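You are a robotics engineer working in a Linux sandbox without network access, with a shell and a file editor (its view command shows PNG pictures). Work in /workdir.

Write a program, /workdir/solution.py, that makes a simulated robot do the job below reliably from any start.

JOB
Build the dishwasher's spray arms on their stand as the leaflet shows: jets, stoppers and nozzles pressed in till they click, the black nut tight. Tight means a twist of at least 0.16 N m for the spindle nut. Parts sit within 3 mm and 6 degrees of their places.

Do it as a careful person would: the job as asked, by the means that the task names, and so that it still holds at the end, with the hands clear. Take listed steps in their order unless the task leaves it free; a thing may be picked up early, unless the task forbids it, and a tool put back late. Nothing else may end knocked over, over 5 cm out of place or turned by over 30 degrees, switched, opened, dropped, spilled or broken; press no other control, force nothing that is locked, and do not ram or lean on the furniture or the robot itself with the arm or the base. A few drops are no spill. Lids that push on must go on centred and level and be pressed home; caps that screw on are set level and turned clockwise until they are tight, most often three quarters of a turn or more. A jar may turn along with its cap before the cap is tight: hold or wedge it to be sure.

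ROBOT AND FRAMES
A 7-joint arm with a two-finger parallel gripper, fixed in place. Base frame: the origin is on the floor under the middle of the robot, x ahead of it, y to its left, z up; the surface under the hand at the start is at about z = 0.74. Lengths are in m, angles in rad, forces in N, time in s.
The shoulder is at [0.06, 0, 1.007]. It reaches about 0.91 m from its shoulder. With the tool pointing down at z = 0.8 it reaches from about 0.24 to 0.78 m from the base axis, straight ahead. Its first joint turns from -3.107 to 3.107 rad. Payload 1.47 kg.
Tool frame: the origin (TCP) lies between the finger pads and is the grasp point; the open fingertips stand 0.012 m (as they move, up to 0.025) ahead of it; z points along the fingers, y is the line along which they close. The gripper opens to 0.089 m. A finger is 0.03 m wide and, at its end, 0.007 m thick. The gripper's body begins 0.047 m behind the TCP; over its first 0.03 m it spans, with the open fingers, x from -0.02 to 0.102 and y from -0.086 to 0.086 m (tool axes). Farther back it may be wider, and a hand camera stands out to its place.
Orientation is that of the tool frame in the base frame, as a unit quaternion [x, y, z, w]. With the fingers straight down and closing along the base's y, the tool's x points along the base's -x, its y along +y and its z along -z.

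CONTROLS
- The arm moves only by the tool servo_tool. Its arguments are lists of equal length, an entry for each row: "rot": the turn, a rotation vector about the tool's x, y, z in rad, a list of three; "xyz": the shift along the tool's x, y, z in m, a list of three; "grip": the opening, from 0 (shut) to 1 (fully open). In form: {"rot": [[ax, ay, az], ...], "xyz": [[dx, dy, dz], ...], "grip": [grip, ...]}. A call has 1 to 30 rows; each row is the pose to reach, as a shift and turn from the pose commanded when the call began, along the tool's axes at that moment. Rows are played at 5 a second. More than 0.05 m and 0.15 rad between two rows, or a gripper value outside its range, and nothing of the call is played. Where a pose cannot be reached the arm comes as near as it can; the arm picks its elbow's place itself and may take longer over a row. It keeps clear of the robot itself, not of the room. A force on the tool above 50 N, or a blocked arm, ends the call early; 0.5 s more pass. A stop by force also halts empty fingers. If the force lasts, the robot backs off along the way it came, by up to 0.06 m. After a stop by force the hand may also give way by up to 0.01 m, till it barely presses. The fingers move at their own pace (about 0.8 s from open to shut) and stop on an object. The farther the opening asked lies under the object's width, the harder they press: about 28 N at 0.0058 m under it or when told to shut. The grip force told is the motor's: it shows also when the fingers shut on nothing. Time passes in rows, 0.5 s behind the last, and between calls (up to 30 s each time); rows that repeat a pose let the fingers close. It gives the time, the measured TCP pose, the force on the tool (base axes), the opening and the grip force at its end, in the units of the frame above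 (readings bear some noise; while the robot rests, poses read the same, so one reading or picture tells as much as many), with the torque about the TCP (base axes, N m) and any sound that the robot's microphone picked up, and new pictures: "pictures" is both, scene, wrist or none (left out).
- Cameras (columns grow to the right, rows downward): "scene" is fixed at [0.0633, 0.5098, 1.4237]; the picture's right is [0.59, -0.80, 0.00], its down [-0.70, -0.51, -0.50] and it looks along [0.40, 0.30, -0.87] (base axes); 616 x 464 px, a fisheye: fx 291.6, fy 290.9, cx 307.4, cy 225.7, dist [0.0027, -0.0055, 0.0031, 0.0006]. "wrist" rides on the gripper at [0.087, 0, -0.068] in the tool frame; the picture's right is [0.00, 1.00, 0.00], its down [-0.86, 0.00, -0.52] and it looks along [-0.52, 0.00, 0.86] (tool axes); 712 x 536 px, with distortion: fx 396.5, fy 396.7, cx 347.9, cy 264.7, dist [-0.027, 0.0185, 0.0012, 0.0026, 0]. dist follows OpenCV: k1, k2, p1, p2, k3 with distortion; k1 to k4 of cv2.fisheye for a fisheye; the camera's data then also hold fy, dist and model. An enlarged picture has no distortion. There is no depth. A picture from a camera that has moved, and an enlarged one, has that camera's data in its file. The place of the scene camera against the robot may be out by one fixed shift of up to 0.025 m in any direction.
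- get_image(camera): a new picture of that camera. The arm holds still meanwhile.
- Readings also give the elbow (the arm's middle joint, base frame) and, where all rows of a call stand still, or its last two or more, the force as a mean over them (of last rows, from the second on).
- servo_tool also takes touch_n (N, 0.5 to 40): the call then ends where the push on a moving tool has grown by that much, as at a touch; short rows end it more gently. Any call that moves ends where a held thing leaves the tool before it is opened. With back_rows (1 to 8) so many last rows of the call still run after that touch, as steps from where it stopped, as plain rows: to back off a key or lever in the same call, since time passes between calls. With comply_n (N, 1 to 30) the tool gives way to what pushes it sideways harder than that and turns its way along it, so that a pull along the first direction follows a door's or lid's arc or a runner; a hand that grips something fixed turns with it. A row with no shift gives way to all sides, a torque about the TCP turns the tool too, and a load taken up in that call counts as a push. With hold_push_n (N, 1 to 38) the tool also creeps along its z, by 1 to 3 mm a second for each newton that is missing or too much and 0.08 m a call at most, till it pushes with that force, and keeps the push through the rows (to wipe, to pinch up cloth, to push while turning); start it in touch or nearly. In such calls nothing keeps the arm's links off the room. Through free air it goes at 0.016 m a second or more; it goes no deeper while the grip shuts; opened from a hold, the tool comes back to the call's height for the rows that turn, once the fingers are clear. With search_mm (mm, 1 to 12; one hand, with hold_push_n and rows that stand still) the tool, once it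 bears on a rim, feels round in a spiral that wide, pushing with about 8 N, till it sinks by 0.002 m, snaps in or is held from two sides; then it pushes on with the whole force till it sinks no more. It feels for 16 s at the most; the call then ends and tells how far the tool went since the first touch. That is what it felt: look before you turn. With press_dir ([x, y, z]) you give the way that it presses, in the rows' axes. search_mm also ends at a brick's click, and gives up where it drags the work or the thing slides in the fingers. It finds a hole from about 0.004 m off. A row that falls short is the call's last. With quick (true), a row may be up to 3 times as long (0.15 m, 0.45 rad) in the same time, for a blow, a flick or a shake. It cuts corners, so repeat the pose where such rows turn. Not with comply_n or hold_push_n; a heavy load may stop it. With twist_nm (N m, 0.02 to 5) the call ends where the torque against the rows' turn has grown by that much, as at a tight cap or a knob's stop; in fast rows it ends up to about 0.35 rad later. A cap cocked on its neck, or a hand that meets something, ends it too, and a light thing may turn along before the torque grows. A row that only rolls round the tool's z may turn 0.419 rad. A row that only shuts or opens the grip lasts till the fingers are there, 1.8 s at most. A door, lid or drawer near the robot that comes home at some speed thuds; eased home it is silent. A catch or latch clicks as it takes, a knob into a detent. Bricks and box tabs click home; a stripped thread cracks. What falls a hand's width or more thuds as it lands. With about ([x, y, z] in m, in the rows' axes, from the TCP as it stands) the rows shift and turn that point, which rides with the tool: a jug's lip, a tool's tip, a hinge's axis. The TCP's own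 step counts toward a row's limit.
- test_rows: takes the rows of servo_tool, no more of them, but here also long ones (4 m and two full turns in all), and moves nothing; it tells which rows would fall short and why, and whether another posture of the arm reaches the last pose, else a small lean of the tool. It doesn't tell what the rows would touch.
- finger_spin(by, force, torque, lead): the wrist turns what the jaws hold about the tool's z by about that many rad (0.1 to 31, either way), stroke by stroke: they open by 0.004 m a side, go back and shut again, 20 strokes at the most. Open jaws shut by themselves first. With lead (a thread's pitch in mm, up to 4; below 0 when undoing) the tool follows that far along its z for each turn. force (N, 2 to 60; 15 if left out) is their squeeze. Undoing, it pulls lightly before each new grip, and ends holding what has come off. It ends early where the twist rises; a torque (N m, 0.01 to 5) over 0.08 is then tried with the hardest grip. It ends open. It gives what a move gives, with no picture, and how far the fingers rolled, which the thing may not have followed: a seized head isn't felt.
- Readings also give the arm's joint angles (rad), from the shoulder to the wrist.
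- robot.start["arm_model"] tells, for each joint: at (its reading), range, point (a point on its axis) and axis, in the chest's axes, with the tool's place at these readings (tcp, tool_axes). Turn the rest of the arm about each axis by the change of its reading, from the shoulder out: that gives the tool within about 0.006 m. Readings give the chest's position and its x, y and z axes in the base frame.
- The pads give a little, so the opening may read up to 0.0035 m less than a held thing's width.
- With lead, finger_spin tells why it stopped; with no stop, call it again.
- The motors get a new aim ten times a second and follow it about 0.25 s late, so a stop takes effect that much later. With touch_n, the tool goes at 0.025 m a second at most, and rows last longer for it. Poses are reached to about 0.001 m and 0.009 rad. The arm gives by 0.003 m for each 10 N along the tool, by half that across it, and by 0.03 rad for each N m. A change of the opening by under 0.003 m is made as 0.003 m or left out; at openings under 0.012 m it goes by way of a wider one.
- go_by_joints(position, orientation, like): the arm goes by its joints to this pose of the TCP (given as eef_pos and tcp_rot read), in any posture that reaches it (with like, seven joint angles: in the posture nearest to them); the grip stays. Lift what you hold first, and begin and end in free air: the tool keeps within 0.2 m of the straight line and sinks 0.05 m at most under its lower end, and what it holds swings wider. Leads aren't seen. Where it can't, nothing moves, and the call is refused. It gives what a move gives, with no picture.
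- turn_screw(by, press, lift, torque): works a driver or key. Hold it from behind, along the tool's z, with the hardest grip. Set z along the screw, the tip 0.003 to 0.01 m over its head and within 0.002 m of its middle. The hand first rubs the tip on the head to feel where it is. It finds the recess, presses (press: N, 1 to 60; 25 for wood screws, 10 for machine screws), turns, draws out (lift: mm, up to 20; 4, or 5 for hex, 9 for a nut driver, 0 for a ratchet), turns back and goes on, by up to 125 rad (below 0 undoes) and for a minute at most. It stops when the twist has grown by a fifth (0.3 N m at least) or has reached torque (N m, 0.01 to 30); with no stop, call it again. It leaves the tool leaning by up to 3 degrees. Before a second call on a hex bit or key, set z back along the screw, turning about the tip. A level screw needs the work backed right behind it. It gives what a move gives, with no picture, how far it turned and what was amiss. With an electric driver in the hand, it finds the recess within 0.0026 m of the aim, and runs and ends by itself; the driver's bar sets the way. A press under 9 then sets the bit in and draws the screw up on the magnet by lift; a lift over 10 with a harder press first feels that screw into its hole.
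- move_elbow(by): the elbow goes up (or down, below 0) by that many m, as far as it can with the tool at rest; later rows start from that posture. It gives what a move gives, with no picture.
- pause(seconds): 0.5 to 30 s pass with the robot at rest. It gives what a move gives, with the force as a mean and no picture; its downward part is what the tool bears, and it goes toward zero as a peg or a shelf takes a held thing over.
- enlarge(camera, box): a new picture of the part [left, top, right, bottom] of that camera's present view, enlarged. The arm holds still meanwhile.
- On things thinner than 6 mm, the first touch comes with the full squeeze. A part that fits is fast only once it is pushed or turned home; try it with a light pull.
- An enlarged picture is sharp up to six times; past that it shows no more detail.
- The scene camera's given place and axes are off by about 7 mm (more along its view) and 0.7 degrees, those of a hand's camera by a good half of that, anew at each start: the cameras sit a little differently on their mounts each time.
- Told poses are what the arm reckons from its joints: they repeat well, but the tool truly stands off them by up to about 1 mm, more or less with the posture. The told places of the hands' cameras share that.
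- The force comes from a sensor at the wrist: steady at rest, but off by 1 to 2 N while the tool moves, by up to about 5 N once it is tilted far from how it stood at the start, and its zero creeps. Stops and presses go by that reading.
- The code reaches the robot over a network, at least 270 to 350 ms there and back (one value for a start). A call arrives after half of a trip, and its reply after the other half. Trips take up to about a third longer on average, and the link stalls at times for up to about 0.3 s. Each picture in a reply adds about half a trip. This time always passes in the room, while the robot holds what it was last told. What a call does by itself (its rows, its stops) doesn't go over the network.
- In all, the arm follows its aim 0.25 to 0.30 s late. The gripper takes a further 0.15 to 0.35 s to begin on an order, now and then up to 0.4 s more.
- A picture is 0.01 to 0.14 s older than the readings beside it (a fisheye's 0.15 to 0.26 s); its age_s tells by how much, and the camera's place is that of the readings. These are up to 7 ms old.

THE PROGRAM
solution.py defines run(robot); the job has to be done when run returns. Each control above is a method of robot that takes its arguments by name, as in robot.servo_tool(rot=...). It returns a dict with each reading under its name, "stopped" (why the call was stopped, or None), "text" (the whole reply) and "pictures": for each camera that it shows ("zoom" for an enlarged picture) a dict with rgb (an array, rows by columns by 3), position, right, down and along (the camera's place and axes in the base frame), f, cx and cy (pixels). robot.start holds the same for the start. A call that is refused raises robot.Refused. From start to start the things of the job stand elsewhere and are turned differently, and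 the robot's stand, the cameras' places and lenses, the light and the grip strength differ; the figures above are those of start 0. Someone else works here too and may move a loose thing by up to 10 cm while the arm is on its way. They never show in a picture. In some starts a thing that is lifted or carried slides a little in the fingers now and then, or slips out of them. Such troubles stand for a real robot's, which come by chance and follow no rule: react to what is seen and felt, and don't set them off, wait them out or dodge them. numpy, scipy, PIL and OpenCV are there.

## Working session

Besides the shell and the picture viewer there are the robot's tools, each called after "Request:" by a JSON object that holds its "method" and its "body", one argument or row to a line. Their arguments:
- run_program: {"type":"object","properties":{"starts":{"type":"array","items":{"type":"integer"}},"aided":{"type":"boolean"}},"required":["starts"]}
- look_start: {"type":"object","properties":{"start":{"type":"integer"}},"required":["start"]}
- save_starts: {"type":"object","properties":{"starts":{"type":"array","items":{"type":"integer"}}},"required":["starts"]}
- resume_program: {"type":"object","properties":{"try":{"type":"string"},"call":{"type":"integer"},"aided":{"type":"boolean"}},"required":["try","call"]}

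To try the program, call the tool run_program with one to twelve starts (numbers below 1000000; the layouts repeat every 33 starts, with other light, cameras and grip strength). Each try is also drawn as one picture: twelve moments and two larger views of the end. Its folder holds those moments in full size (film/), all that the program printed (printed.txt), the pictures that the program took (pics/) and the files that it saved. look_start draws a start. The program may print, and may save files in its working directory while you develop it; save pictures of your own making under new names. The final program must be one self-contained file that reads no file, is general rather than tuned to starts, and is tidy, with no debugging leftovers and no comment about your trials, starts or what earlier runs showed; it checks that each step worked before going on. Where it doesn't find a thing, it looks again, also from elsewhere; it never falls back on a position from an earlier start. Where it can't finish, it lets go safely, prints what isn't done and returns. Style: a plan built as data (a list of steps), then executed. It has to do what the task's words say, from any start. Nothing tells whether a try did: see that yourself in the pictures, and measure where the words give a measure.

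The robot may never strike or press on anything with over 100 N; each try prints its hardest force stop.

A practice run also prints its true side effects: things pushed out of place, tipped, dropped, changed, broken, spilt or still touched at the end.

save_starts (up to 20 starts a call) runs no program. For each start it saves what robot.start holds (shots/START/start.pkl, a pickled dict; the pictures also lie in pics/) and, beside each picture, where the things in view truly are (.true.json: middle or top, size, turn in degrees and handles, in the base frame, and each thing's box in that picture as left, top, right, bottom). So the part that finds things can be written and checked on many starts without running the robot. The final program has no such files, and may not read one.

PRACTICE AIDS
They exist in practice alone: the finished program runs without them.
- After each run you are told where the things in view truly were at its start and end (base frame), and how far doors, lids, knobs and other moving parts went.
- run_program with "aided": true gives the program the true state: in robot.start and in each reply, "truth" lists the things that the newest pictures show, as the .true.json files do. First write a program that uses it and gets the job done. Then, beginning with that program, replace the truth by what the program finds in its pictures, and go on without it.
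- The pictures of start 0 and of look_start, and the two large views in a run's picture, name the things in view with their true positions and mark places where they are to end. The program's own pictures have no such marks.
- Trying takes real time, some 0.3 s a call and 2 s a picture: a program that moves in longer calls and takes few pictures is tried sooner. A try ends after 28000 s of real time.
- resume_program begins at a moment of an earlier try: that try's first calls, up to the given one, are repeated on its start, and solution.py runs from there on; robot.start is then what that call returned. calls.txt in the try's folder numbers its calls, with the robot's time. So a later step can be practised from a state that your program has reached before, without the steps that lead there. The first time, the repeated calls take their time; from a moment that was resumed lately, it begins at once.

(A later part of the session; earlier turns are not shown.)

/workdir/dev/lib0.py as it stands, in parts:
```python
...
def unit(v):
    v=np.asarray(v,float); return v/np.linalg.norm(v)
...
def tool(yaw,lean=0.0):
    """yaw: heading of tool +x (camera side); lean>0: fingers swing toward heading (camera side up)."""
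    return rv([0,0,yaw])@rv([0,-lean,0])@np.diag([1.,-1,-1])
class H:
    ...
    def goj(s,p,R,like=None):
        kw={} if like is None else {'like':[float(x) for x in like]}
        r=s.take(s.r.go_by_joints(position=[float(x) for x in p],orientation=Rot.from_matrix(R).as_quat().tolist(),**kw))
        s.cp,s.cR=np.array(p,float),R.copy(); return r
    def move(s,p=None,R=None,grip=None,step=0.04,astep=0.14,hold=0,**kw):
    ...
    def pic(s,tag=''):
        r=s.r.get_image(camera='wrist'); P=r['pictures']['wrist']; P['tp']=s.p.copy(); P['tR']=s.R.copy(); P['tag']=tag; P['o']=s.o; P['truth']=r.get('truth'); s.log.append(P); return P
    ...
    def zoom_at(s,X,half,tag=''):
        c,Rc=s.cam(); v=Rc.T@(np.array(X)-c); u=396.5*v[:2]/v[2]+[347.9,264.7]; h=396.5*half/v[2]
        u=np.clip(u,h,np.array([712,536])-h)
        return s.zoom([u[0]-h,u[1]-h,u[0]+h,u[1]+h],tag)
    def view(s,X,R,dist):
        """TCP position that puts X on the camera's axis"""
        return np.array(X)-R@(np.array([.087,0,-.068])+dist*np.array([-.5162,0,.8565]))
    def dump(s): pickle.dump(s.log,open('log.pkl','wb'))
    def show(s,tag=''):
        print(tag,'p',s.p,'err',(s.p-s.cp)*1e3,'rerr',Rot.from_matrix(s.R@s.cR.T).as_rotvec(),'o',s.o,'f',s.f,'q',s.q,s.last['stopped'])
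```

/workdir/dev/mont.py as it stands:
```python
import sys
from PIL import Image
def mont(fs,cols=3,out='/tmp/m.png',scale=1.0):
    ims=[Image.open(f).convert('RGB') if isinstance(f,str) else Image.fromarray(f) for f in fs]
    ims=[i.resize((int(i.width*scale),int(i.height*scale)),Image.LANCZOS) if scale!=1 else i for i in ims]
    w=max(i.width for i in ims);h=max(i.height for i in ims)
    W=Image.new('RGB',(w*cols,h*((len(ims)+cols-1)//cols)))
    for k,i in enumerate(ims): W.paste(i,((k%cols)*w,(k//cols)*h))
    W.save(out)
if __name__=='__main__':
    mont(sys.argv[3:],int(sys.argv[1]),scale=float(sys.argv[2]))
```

View /tmp/m.png

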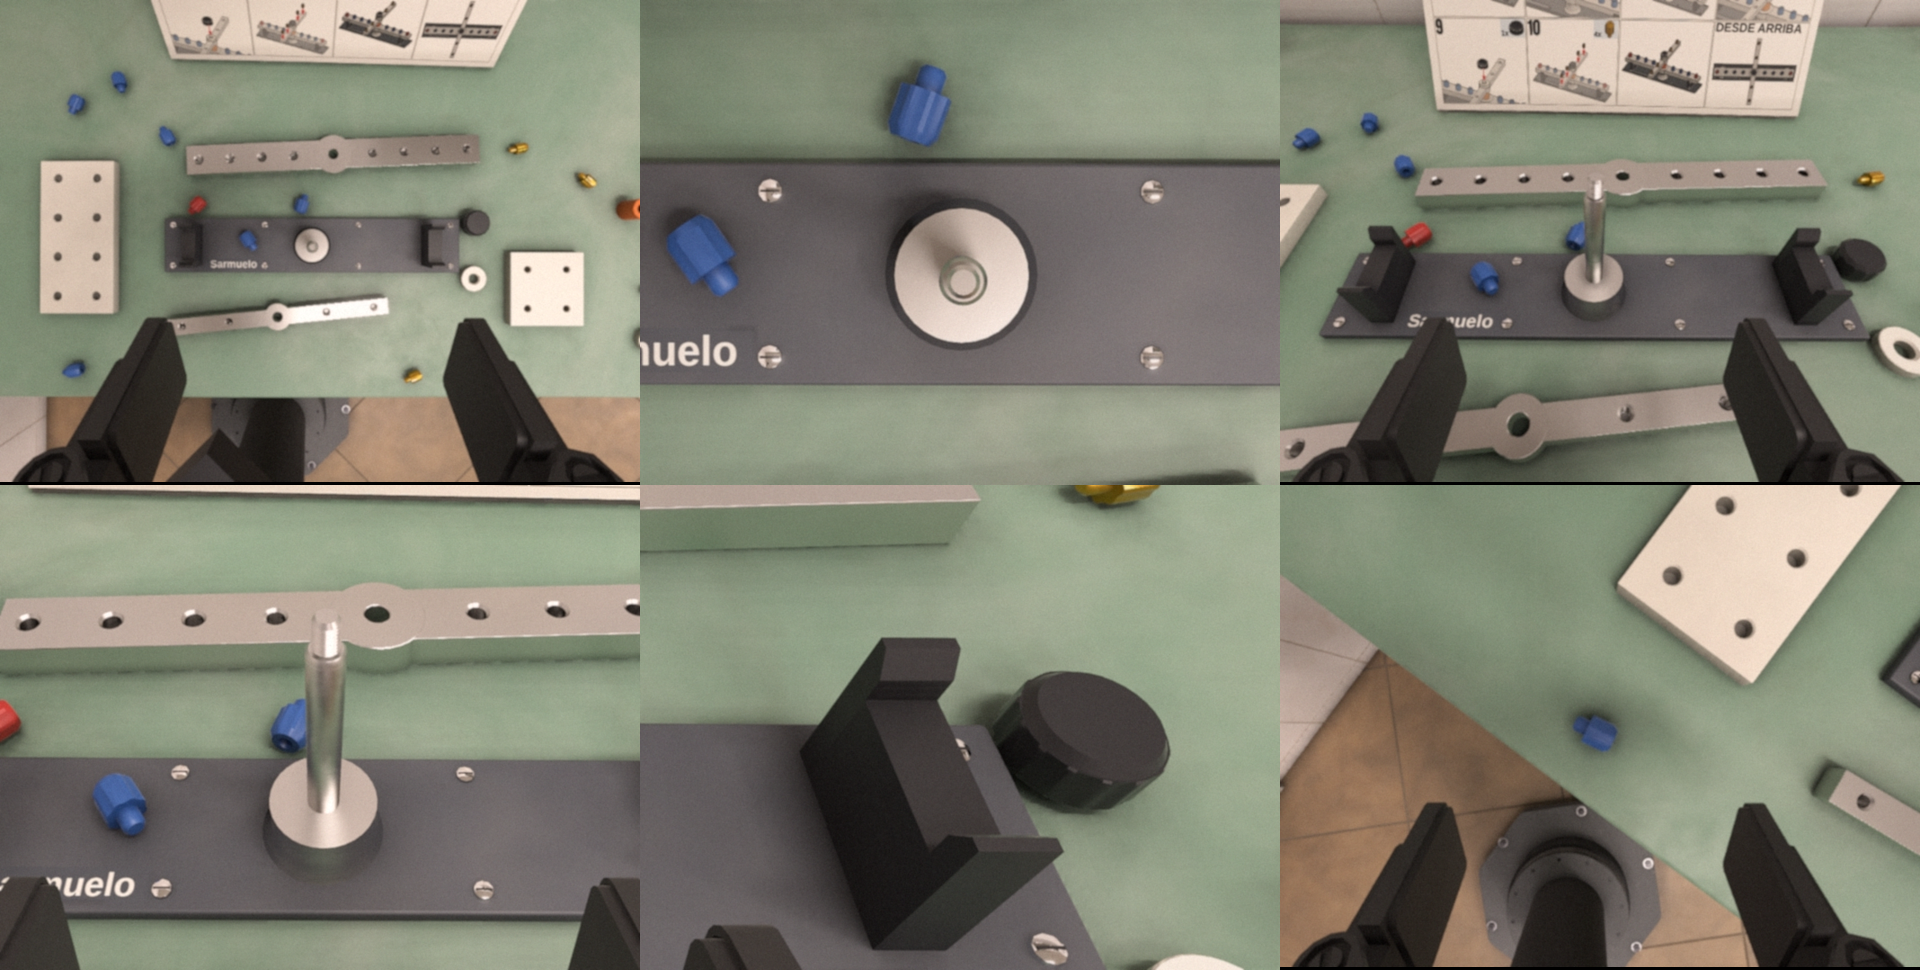

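View /workdir/runs/005_start0/film.png

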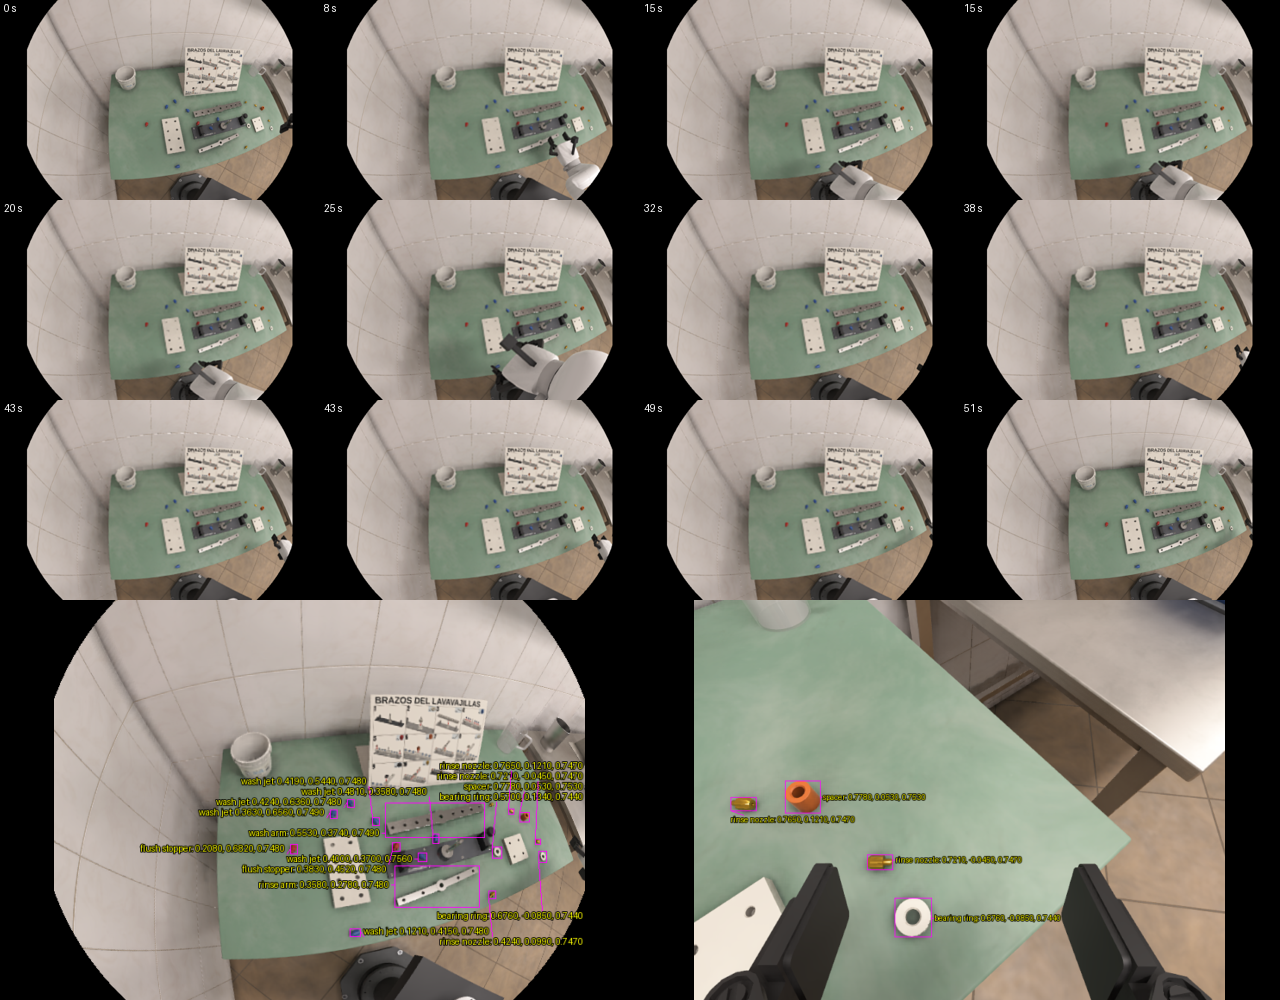

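```bash
cd /workdir/dev; cat > kin.py <<'E'
def skew(a): return np.array([[0,-a[2],a[1]],[a[2],0,-a[0]],[-a[1],a[0],0]])
class Arm:
    def __init__(s,start):
        m=start['arm_model']; c=np.array(start['chest position']); A=np.array(start['chest axes']).T
        s.at=np.array(m['at']); s.lim=np.array(m['range']); s.pt=np.array(m['point'])@A.T+c
        s.ax=np.array([unit(A@a) for a in m['axis']]); s.K=[skew(a) for a in s.ax]; s.K2=[k@k for k in s.K]
        s.p0=A@m['tcp']+c; U,_,V=np.linalg.svd(A@np.array(m['tool_axes']).T); s.R0=U@V
    def fk(s,q):
        R=np.eye(3); t=np.zeros(3); P=np.empty((7,3)); A=np.empty((7,3))
        for i in range(7):
            P[i]=R@s.pt[i]+t; A[i]=R@s.ax[i]; d=q[i]-s.at[i]
            R=R@(np.eye(3)+np.sin(d)*s.K[i]+(1-np.cos(d))*s.K2[i]); t=P[i]-R@s.pt[i]
        return R@s.p0+t,R@s.R0,P,A
    def ik(s,p,R,q,margin=0.1,pull=True):
        q=np.array(q,float); lo,hi=s.lim[:,0]+margin,s.lim[:,1]-margin
        for it in range(60):
            x,Q,P,A=s.fk(q); e=np.r_[p-x,0.3*cv2.Rodrigues(R@Q.T)[0].ravel()]
            J=np.vstack([np.cross(A,x-P).T,0.3*A.T]); Ji=J.T@np.linalg.inv(J@J.T+1e-4*np.eye(6))
            g=np.zeros(7)
            if pull and it<40: g[2]=-q[2]
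            dq=Ji@e+g-Ji@(J@g); n=np.abs(dq).max()
            q=np.clip(q+dq*min(1,0.4/max(n,1e-9)),lo,hi)
            if n<2e-3: break
        x,Q,_,_=s.fk(q)
        return q if np.linalg.norm(p-x)<1e-3 and np.linalg.norm(cv2.Rodrigues(R@Q.T)[0])<5e-3 else None
    def solve(s,p,R):
        w=p-0.2*R[:,2]; az=np.arctan2(w[1],w[0]-0.06); yaw=np.arctan2(R[0,1],-R[1,1])
        q7=(az-yaw+np.pi)%(2*np.pi)-np.pi
        return s.ik(p,R,[az,0,0,1.7,0,1.2,q7])
E
cat > t1.py <<'E'
exec(open('lib0.py').read()); exec(open('kin.py').read())
st=pickle.load(open('../shots/0/start.pkl','rb')); a=Arm(st)
print(a.fk(np.array([-0.065,-0.524,0.578,2.267,0.553,0.852,-0.532]))[:2])
t=time.time()
for lean in (-0.8,-0.5,0,0.3,0.54,0.8,1.05):
    print('lean',lean)
    for r in (0.25,0.35,0.45,0.55,0.65,0.72,0.78,0.82,0.86):
        q=a.solve(np.array([.06+r*.707,r*.707,0.77]),tool(np.pi/4,lean)); print('  ',r,q)
print(time.time()-t)
for dy in (0.5,1,1.5,2,2.5):
  for lean in (0,0.8):
    print(dy,lean,a.solve(np.array([.06+.5*.707,.5*.707,0.77]),tool(np.pi/4+dy,lean)))
E
python3 t1.py
```

```text
(array([0.4273, 0.2877, 1.0963]), array([[ 0.6074,  0.7068,  0.3627],
       [ 0.6082, -0.7075,  0.36  ],
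       [ 0.511 ,  0.0019, -0.8596]]))
lean -0.8
   0.25 [ 0.7849  0.3425 -0.      2.3221 -0.0003  1.2769 -0.0002]
   0.35 [ 0.7849  0.5832 -0.      1.9093 -0.0003  1.449  -0.0002]
   0.45 [ 0.785   0.8811 -0.      1.3734 -0.0002  1.687  -0.0002]
   0.55 None
   0.65 None
   0.72 None
   0.78 None
   0.82 None
   0.86 None
lean -0.5
   0.25 [ 0.7848  0.0885 -0.      2.5865 -0.0003  0.9665 -0.0003]
   0.35 [ 0.7849  0.3407 -0.      2.2146 -0.0002  1.0862 -0.0003]
   0.45 [ 0.785   0.6036 -0.      1.7792 -0.0002  1.2586 -0.0002]
   0.55 [ 0.785   0.9479 -0.      1.1703 -0.0002  1.5233 -0.0002]
   0.65 None
   0.72 None
   0.78 None
   0.82 None
   0.86 None
lean 0
   0.25 [ 0.7847 -0.2766 -0.0001  3.0231  0.      0.395  -0.0007]
   0.35 [ 0.7848  0.0366 -0.      2.6843  0.      0.4206 -0.0005]
   0.45 [ 0.7849  0.288  -0.0001  2.3227  0.      0.5308 -0.0004]
   0.55 [ 0.785   0.54   -0.      1.9101  0.      0.6914 -0.0004]
   0.65 [ 0.785   0.8451 -0.      1.3746 -0.      0.9217 -0.0003]
   0.72 [ 0.785   1.2425 -0.      0.6503 -0.0001  1.2487 -0.0002]
   0.78 None
   0.82 None
   0.86 None
lean 0.3
   0.25 None
   0.35 [ 0.7861 -0.0002 -0.0008  2.9172  0.0018 -0.0755 -0.0017]
   0.45 [ 0.7848  0.2276  0.0002  2.5749  0.0012  0.039  -0.0014]
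   0.55 [ 0.7849  0.447   0.      2.2021  0.0005  0.1924 -0.0008]
   0.65 [ 0.785   0.6913 -0.      1.7641  0.0003  0.3861 -0.0005]
   0.72 [ 0.785   0.9066 -0.      1.3689  0.0001  0.5659 -0.0004]
   0.78 [ 0.785   1.2026 -0.      0.8208  0.0001  0.8181 -0.0003]
   0.82 None
   0.86 None
lean 0.54
   0.25 None
   0.35 [ 0.7849  0.1542 -0.0008  3.0357 -0.0013 -0.5884  0.0003]
   0.45 [ 0.7844  0.2962  0.0001  2.7131 -0.0011 -0.4078  0.0003]
   0.55 [ 0.7841  0.4676  0.001   2.3623  0.0009 -0.2285 -0.0013]
   0.65 [ 0.7847  0.6703  0.0003  1.9625  0.0006 -0.0312 -0.0009]
   0.72 [ 0.7849  0.8439  0.0001  1.6258  0.0005  0.1317 -0.0008]
   0.78 [ 0.785   1.0388  0.      1.2525  0.0003  0.3102 -0.0006]
   0.82 [ 0.785   1.2395 -0.      0.8723  0.0002  0.4896 -0.0004]
   0.86 None
lean 0.8
   0.25 None
   0.35 [ 0.7845  0.5472 -0.0003  3.0393 -0.001  -1.245  -0.0002]
   0.45 [ 0.7849  0.5094 -0.0004  2.766  -0.0009 -0.934   0.0002]
   0.55 [ 0.7845  0.5951  0.0003  2.4442 -0.0006 -0.6977 -0.    ]
   0.65 [ 0.7843  0.7432  0.0007  2.0731 -0.0001 -0.4749 -0.0006]
   0.72 [ 0.7845  0.8822  0.0006  1.7671  0.0001 -0.3078 -0.0007]
   0.78 [ 0.7847  1.0367  0.0005  1.4466  0.0003 -0.1418 -0.0008]
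   0.82 [ 0.7849  1.1754  0.0003  1.1692  0.0004 -0.0032 -0.0008]
   0.86 [ 0.785   1.4118  0.      0.7124  0.0005  0.2173 -0.0007]
lean 1.05
   0.25 None
   0.35 None
   0.45 [ 0.7848  0.7951 -0.0003  2.7062 -0.0007 -1.4097  0.0001]
   0.55 [ 0.7847  0.7971 -0.      2.4194 -0.0006 -1.125   0.0001]
   0.65 [ 0.7845  0.8916  0.0003  2.0719 -0.0005 -0.872  -0.0001]
   0.72 [ 0.7846  1.0025  0.0003  1.7807 -0.0005 -0.6918 -0.0001]
   0.78 [ 0.7846  1.1349  0.0004  1.4763 -0.0005 -0.5197 -0.0001]
   0.82 [ 0.7847  1.2562  0.0005  1.2173 -0.0005 -0.382  -0.0002]
   0.86 [ 0.7847  1.4485  0.0006  0.83   -0.0004 -0.187  -0.0005]
0.2754230499267578
0.5 0 [ 0.7849  0.4114 -0.      2.1252  0.      0.6048 -0.5004]
0.5 0.8 [ 0.7081  0.3482 -0.002   2.3475  2.122   0.4795 -2.6036]
1 0 [ 0.785   0.4115 -0.      2.1251  0.      0.6049 -1.0004]
1 0.8 [ 0.5578  0.4257  0.0019  2.2358  1.414   0.7517 -2.4526]
1.5 0 [ 0.785   0.4116 -0.      2.1249  0.      0.6049 -1.5003]
1.5 0.8 [ 0.4931  0.58    0.0018  1.9617  0.9289  1.0617 -2.4587]
2 0 [ 0.7851  0.4116 -0.      2.1249  0.      0.605  -2.0002]
2 0.8 [ 0.523   0.7714  0.0023  1.6027  0.5967  1.3845 -2.5644]
2.5 0 [ 0.7852  0.4116 -0.      2.125   0.      0.6049 -2.5001]
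2.5 0.8 [ 0.6163  0.9654  0.0016  1.2315  0.3344  1.6797 -2.7599]
```

```bash
cd /workdir/dev; cat > e2.py <<'E'
def run(robot):
    h=H(robot); a=Arm(robot.start)
    def go(p,R,tag):
        q=a.solve(np.array(p),R)
        if q is None: print(tag,'no ik'); return False
        t=h.last.get('t')
        try: h.goj(p,R,q)
        except robot.Refused as e: print(tag,'refused',e,q); return False
        h.show(tag); print('     want',q,'t',h.last['t']); return True
    S=np.array([0.455,0.315,0.77]); Y=np.radians(45)
    for dy,lean,d in ((0,.54,.4),(0,.54,.22),(0,0,.25),(1.2,0,.25),(-1.2,0,.25),(2.4,0,.25),(-2.4,0,.25),(0,1.0,.25),(1.2,.8,.25),(-1.2,.8,.25),(0,1.22,.2),(1.3,1.22,.26)):
        R=tool(Y+dy,lean)
        if go(h.view(S,R,d),R,f'cal {dy} {lean} {d}'):
            h.pic('cal'); h.zoom_at(S+[0,0,0.03],0.07,'calz')
    R=tool(Y,.54); go(h.view(S,R,.4),R,'up')
    for name,X in (('jet',[0.121,0.415,0.748]),('stopper',[0.208,0.682,0.748]),('nozzle',[0.424,0.099,0.747]),('ring',[0.57,0.134,0.744]),('nut',[0.615,0.19,0.75]),('spacer',[0.778,0.053,0.753]),('wash',[0.553,0.374,0.758]),('rinse',[0.358,0.278,0.756])):
        yaw=np.arctan2(X[1],X[0]-.06)
        for lean in (0.54,1.0):
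            R=tool(yaw,lean); p=h.view(X,R,0.19)
            h.move(h.cp+[0,0,0.1])
            if go(p+[0,0,0.1],R,name):
                h.move(p); h.show(name); h.pic(name)
                h.zoom_at(X,0.025 if name not in('wash','rinse') else 0.06,name)
    h.dump()
E
cat lib0.py kin.py e2.py > ../solution.py
```

```text
(no output)
```

Request:
{"method": "run_program", "body": {
  "starts": [0],
  "aided": true
}}

```text
start 0: the program ran to its end; ended at 136 s after 100 calls; force stops 1, the hardest at 50 N; side effects: none; picture: runs/006_start0/film.png
truly, at the start (base frame, m): bearing ring middle [0.57, 0.134, 0.744], turned 30.0 degrees; wash arm middle [0.553, 0.374, 0.749], turned 138.0 degrees; spacer middle [0.778, 0.053, 0.753], turned -165.0 degrees; rinse arm middle [0.358, 0.278, 0.748], turned -39.0 degrees; bearing ring middle [0.676, -0.085, 0.744], turned -159.0 degrees; wash jet middle [0.363, 0.656, 0.749], turned 111.0 degrees; wash jet middle [0.424, 0.636, 0.748], turned 148.0 degrees; wash jet middle [0.481, 0.358, 0.748], turned 26.0 degrees; wash jet middle [0.121, 0.415, 0.748], turned 146.0 degrees; wash jet middle [0.4, 0.37, 0.756], turned -100.0 degrees; wash jet middle [0.419, 0.544, 0.748], turned 75.0 degrees; flush stopper middle [0.208, 0.682, 0.748], turned -154.0 degrees; flush stopper middle [0.383, 0.452, 0.748], turned -178.0 degrees; rinse nozzle middle [0.721, -0.045, 0.747], turned 98.0 degrees; rinse nozzle middle [0.424, 0.099, 0.747], turned -21.0 degrees; rinse nozzle middle [0.73, 0.212, 0.747], turned -33.0 degrees
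truly, at the end (base frame, m): bearing ring middle [0.57, 0.134, 0.744], turned 30.0 degrees; wash arm middle [0.553, 0.374, 0.749], turned 138.0 degrees; spacer middle [0.778, 0.053, 0.753], turned -165.0 degrees; rinse arm middle [0.358, 0.278, 0.748], turned -39.0 degrees; bearing ring middle [0.676, -0.085, 0.744], turned -159.0 degrees; wash jet middle [0.363, 0.656, 0.749], turned 111.0 degrees; wash jet middle [0.424, 0.636, 0.748], turned 148.0 degrees; wash jet middle [0.481, 0.358, 0.748], turned 26.0 degrees; wash jet middle [0.121, 0.415, 0.748], turned 146.0 degrees; wash jet middle [0.4, 0.37, 0.756], turned -100.0 degrees; wash jet middle [0.419, 0.544, 0.748], turned 75.0 degrees; flush stopper middle [0.208, 0.682, 0.748], turned -154.0 degrees; flush stopper middle [0.383, 0.452, 0.748], turned -178.0 degrees; rinse nozzle middle [0.721, -0.045, 0.747], turned 98.0 degrees; rinse nozzle middle [0.424, 0.099, 0.747], turned -21.0 degrees; rinse nozzle middle [0.765, 0.121, 0.747], turned -88.0 degrees
  2.7136 -0.0013 -0.7255  0.0006] t 101.7
nut p [0.5455 0.166  0.8105] err [ 0.2568 -0.1193 -0.0074] rerr [-0.001   0.0045 -0.0026] o 0.0888 f [-0.1 -0.2 -0.2] q [ 0.328  0.565  0.002  2.618  0.002 -1.038  0.   ] None
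spacer p [0.7392 0.0503 0.9402] err [0.2986 0.1861 0.2494] rerr [-0.0038  0.0009  0.    ] o 0.0888 f [ 0.  -0.4  0. ] q [ 0.065  0.419  0.012  1.785 -0.019  0.398  0.014] None
     want [ 0.0732  0.418   0.      1.788   0.0004  0.3955 -0.0007] t 108.0
spacer p [0.7385 0.0504 0.8402] err [-0.4014  0.2861  0.2494] rerr [ 0.002  -0.0009  0.0016] o 0.0888 f [ 0.1 -0.1 -0.3] q [ 0.063  0.588  0.01   1.843 -0.021  0.169  0.017] None
spacer p [0.7043 0.048  0.9131] err [-0.1688  0.4278 -0.4074] rerr [-0.0018  0.0001  0.0006] o 0.0888 f [ 0.1 -0.1 -0.1] q [ 0.103  0.435 -0.035  2.229 -0.019 -0.522  0.026] None
     want [ 0.0723  0.433   0.0008  2.2287 -0.0006 -0.5202 -0.0001] t 114.2
spacer p [0.7044 0.0472 0.8137] err [-0.0688 -0.3722  0.1926] rerr [-0.0017 -0.0016  0.0005] o 0.0888 f [-0.1 -0.1 -0.6] q [ 0.098  0.719 -0.031  2.157 -0.014 -0.737  0.026] None
wash p [0.5212 0.3511 0.9456] err [-0.5657  0.795   0.6494] rerr [-0.      0.0019 -0.0025] o 0.0888 f [-0.2 -0.4 -0.1] q [ 0.574  0.105  0.075  2.21  -0.024  0.288  0.023] None
     want [ 0.6486  0.1056 -0.      2.2101  0.0006  0.2858 -0.0008] t 120.2
wash p [0.522  0.35   0.8453] err [ 0.2343 -0.305   0.3494] rerr [ 0.0011 -0.0003  0.0039] o 0.0888 f [-0.1 -0.5 -0.2] q [ 0.637  0.319  0.01   2.271 -0.003  0.012 -0.002] None
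wash p [0.4942 0.3295 0.9184] err [-0.0589  0.0622 -0.1074] rerr [-0.0011  0.0035  0.0002] o 0.0888 f [ 0.  -0.7 -0.3] q [ 0.634  0.192  0.016  2.604  0.002 -0.651 -0.003] None
     want [ 0.6487  0.1942 -0.0007  2.6043 -0.0013 -0.657   0.0007] t 126.2
wash p [0.4937 0.3292 0.848 ] err [0. 0. 0.] rerr [0. 0. 0.] o 0.0888 f [-0.3 -0.5 -0.2] q [ 0.627  0.449  0.021  2.562  0.    -0.86  -0.007] stopped in row 3: the force on the tool passed its limit at 50 N (the readings are from after the stop); the commanded pose is now the measured one
rinse p [0.3285 0.2512 0.9422] err [-0.8326 -0.0566 -0.7506] rerr [-0.0009  0.0002 -0.0029] o 0.0888 f [-0.2 -0.3 -0.4] q [ 0.756 -0.665 -0.005  2.915 -0.017  0.353  0.019] None
     want [ 0.7503 -0.664  -0.0003  2.9128  0.0002  0.3527 -0.0008] t 132.3
rinse p [0.3293 0.2514 0.8424] err [-0.0326  0.1434 -0.5506] rerr [-0.0018  0.0024 -0.0034] o 0.0888 f [-0.5 -0.4  0.1] q [ 0.733 -0.258  0.014  3.012 -0.021 -0.15   0.023] None
rinse no ik
```

```bash
cd /workdir; head -c 5000 runs/006_start0/printed.txt; python3 - <<'E'
import pickle,sys
sys.path.insert(0,'dev')
from mont import mont
L=pickle.load(open('runs/006_start0/log.pkl','rb'))
Z=[p for p in L if 'dist' not in p and p['tag']!='calz']
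print([(p['tag'],p['rgb'].shape,p['f']) for p in Z])
mont([p['rgb'] for p in Z],4,scale=0.68)
mont([p['rgb'] for p in L if p['tag']=='calz'],4,scale=0.68,out='/tmp/m2.png')
E
```

```text
cal 0 0.54 0.4 p [0.4274 0.288  1.0667] err [-0.2331  0.3669 -0.2558] rerr [ 0.0034  0.0026 -0.0009] o 0.0888 f [ 0.4 -0.2 -0.2] q [ 0.675 -0.419 -0.033  2.372  0.103  0.654 -0.204] None
     want [ 0.6427 -0.4185 -0.0027  2.3704  0.1202  0.6578 -0.2206] t 3.4
cal 0 0.54 0.22 p [0.4271 0.2875 0.8871] err [-0.2286  0.1714  0.1486] rerr [ 0.0061 -0.0016  0.0043] o 0.0888 f [ 0.3 -0.6  0.2] q [ 0.775 -0.101 -0.052  2.642  0.494  0.066 -0.55 ] None
     want [ 0.7235 -0.1003 -0.0016  2.6409  0.4841  0.0698 -0.5376] t 6.1
cal 0 0 0.25 p [0.4846 0.3445 0.9154] err [-0.1338 -0.2338 -0.725 ] rerr [-0.0008  0.0018  0.0005] o 0.0888 f [ 0.4  0.  -0.2] q [ 0.686  0.302 -0.005  1.806  0.     1.035 -0.103] None
     want [ 0.6813  0.3004 -0.      1.8064 -0.      1.0347 -0.1039] t 9.3
cal 1.2 0 0.25 p [0.4382 0.3533 0.9164] err [ 0.1388 -0.1874  0.275 ] rerr [ 0.0023 -0.0039 -0.0015] o 0.0888 f [-0.2 -0.1 -0.2] q [ 0.723  0.206  0.031  1.937 -0.009  0.997 -1.225] None
     want [ 0.7514  0.2066 -0.      1.9353 -0.      0.9996 -1.2339] t 12.6
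cal -1.2 0 0.25 p [0.4937 0.298  0.9161] err [ 0.2126 -0.0612 -0.025 ] rerr [ 0.0008  0.0039 -0.0026] o 0.0888 f [ 0.   0.1 -0.2] q [ 0.627  0.236 -0.026  1.895  0.01   1.012  1.012] None
     want [ 0.602   0.233  -0.      1.8997 -0.      1.0088  1.0167] t 17.2
cal 2.4 0 0.25 p [0.4129 0.3132 0.9159] err [-0.0903  0.0414 -0.225 ] rerr [ 0.002  -0.002   0.0022] o 0.0888 f [-0.1 -0.2 -0.3] q [ 0.62   0.063  0.108  2.121 -0.007  0.956 -2.456] None
     want [ 0.7254  0.0631 -0.      2.1188 -0.      0.9596 -2.4598] t 23.1
cal -2.4 0 0.25 p [0.4529 0.2728 0.9163] err [-0.2586 -0.1903  0.175 ] rerr [0.0043 0.0013 0.0014] o 0.0888 f [ 0.1 -0.2 -0.2] q [ 0.649  0.082 -0.045  2.094  0.009  0.963  2.213] None
     want [ 0.6067  0.0839 -0.      2.0932 -0.      0.9643  2.2215] t 30.4
cal 0 1.0 0.25 p [0.3838 0.2437 0.8845] err [-0.3194 -0.4194  0.1645] rerr [-0.0001 -0.0019 -0.0048] o 0.0888 f [ 0.  -0.2 -0.3] q [ 0.534  0.084 -0.105  3.033 -0.361 -0.977  0.019] None
     want [ 0.427   0.0875 -0.0013  3.0305 -0.3652 -0.9781  0.0102] t 35.0
cal 1.2 0.8 0.25 p [0.4856 0.246  0.9024] err [0.1757 0.1282 0.4289] rerr [ 0.0033 -0.0008  0.0022] o 0.0888 f [-0.1 -0.2 -0.5] q [ 0.19   0.272  0.016  2.018  0.845  1.215 -2.241] None
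     want [ 0.205   0.2727  0.0011  2.017   0.8453  1.216  -2.2387] t 39.8
cal -1.2 0.8 0.25 p [0.3853 0.3458 0.9026] err [-0.5718  0.3757  0.6289] rerr [ 0.003  -0.0026  0.0027] o 0.0888 f [ 0.1 -0.3 -0.1] q [ 1.075  0.119  0.052  2.234 -0.99   1.042  2.182] None
     want [ 1.1233  0.1206  0.001   2.2326 -0.9829  1.0388  2.1758] t 46.8
cal 0 1.22 0.2 no ik
cal 1.3 1.22 0.26 refused it found no way there; nothing moved [-0.009   0.6905  0.0017  1.6758  0.955   1.6525 -2.4868]
up p [0.4276 0.2879 1.0668] err [-0.0331  0.2669 -0.1558] rerr [-0.0018 -0.0037 -0.005 ] o 0.0888 f [ 0.2 -0.2 -0.3] q [ 0.644 -0.419 -0.002  2.372  0.112  0.654 -0.208] None
     want [ 0.6427 -0.4185 -0.0027  2.3704  0.1202  0.6578 -0.2206] t 51.9
jet p [0.1147 0.3766 0.9349] err [-0.5986  0.3882 -0.0506] rerr [ 0.0006 -0.0034  0.0041] o 0.0888 f [-0.1 -0.4 -0.3] q [ 1.412 -0.581  0.019  2.892  0.016  0.291 -0.012] None
     want [ 1.4246 -0.5838 -0.0002  2.8915  0.0002  0.2937 -0.0005] t 55.3
jet p [0.1151 0.3757 0.8347] err [-0.1986 -0.5118 -0.2506] rerr [-0.0017 -0.0028  0.0026] o 0.0888 f [-0.4 -0.2 -0.3] q [ 1.438 -0.175 -0.003  2.978  0.026 -0.202 -0.023] None
jet no ik
stopper p [0.2001 0.6441 0.9352] err [0.4143 0.4132 0.2494] rerr [-0.0023  0.0045  0.0016] o 0.0888 f [-0.1 -0.2 -0.5] q [ 1.307  0.36   0.051  1.888 -0.028  0.356  0.016] None
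     want [ 1.3568  0.3571 -0.      1.8952  0.0003  0.3493 -0.0004] t 63.2
stopper p [0.1994 0.6444 0.8353] err [-0.2857  0.7132  0.3494] rerr [-0.0013  0.0003  0.0005] o 0.0888 f [ 0.4 -0.1  0. ] q [ 1.354  0.541  0.002  1.941 -0.003  0.12   0.002] None
stopper p [0.1925 0.6099 0.9074] err [ 0.1364 -0.0458 -1.1074] rerr [-0.0034 -0.0002  0.0019] o 0.0888 f [-0.1 -0.2 -0.6] q [ 1.36   0.398 -0.009  2.311 -0.019 -0.564  0.014] None
     want [ 1.3564  0.3978  0.0003  2.3132 -0.0005 -0.5695  0.0002] t 69.2
stopper p [0.1924 0.6106 0.8087] err [0.0364 0.6542 0.1926] rerr [-0.002   0.0009  0.0026] o 0.0888 f [ 0.5 -0.3 -0.1] q [ 1.353  0.7    0.003  2.231 -0.007 -0.789  0.   ] None
nozzle p [0.3858 0.088  0.9341] err [-0.3693 -0.7109  0.1494] rerr [ 0.0052 -0.0051  0.0043] o 0.0888 f [ 0.2  0.  -0.1] q [ 0.269 -0.817 -0.01   3.021 -0.003  0.391 -0.005] None
     want [ 0.265  -0.8099 -0.0003  3.0146  0.0003  0.3968 -0.001 ] t 75.6
nozzle p [0.3864 0.0889 0.8342] err [0.2307 0.1891 0.2494] rerr [0.0002 0.0026 0.0032] o 0.0888 f [ 0.  -0.3 -0.1] q [ 0.278 -0.332 -0.016  3.117 -0.002 -0.182 -0.005] None
nozzle no ik
ring p [0.5323 0.1237 0.9307] err [ 0.218  -0.3372 -0.2506] rerr [0.0009 0.0032 0.0015] o 0.0888 f [-0.3 -0.2 -0.2] q [ 0.265 -0.148 -0.009  2.55   0.012  0.202 -0.014] None
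     want [ 0.2566 -0.1505 -0.0002  2.553   0.0008  0.1989 -0.0012] t 83.1
r[('jet', (539, 712, 3), 2052.5), ('stopper', (539, 712, 3), 2052.5), ('stopper', (539, 712, 3), 2052.5), ('nozzle', (539, 712, 3), 2052.5), ('ring', (539, 712, 3), 2052.5), ('ring', (539, 712, 3), 2052.5), ('nut', (539, 712, 3), 2033.0), ('nut', (539, 712, 3), 2033.0), ('spacer', (539, 712, 3), 2052.5), ('spacer', (539, 712, 3), 2033.0), ('wash', (539, 712, 3), 849.3), ('wash', (539, 712, 3), 966.7), ('rinse', (539, 712, 3), 846.0)]
```

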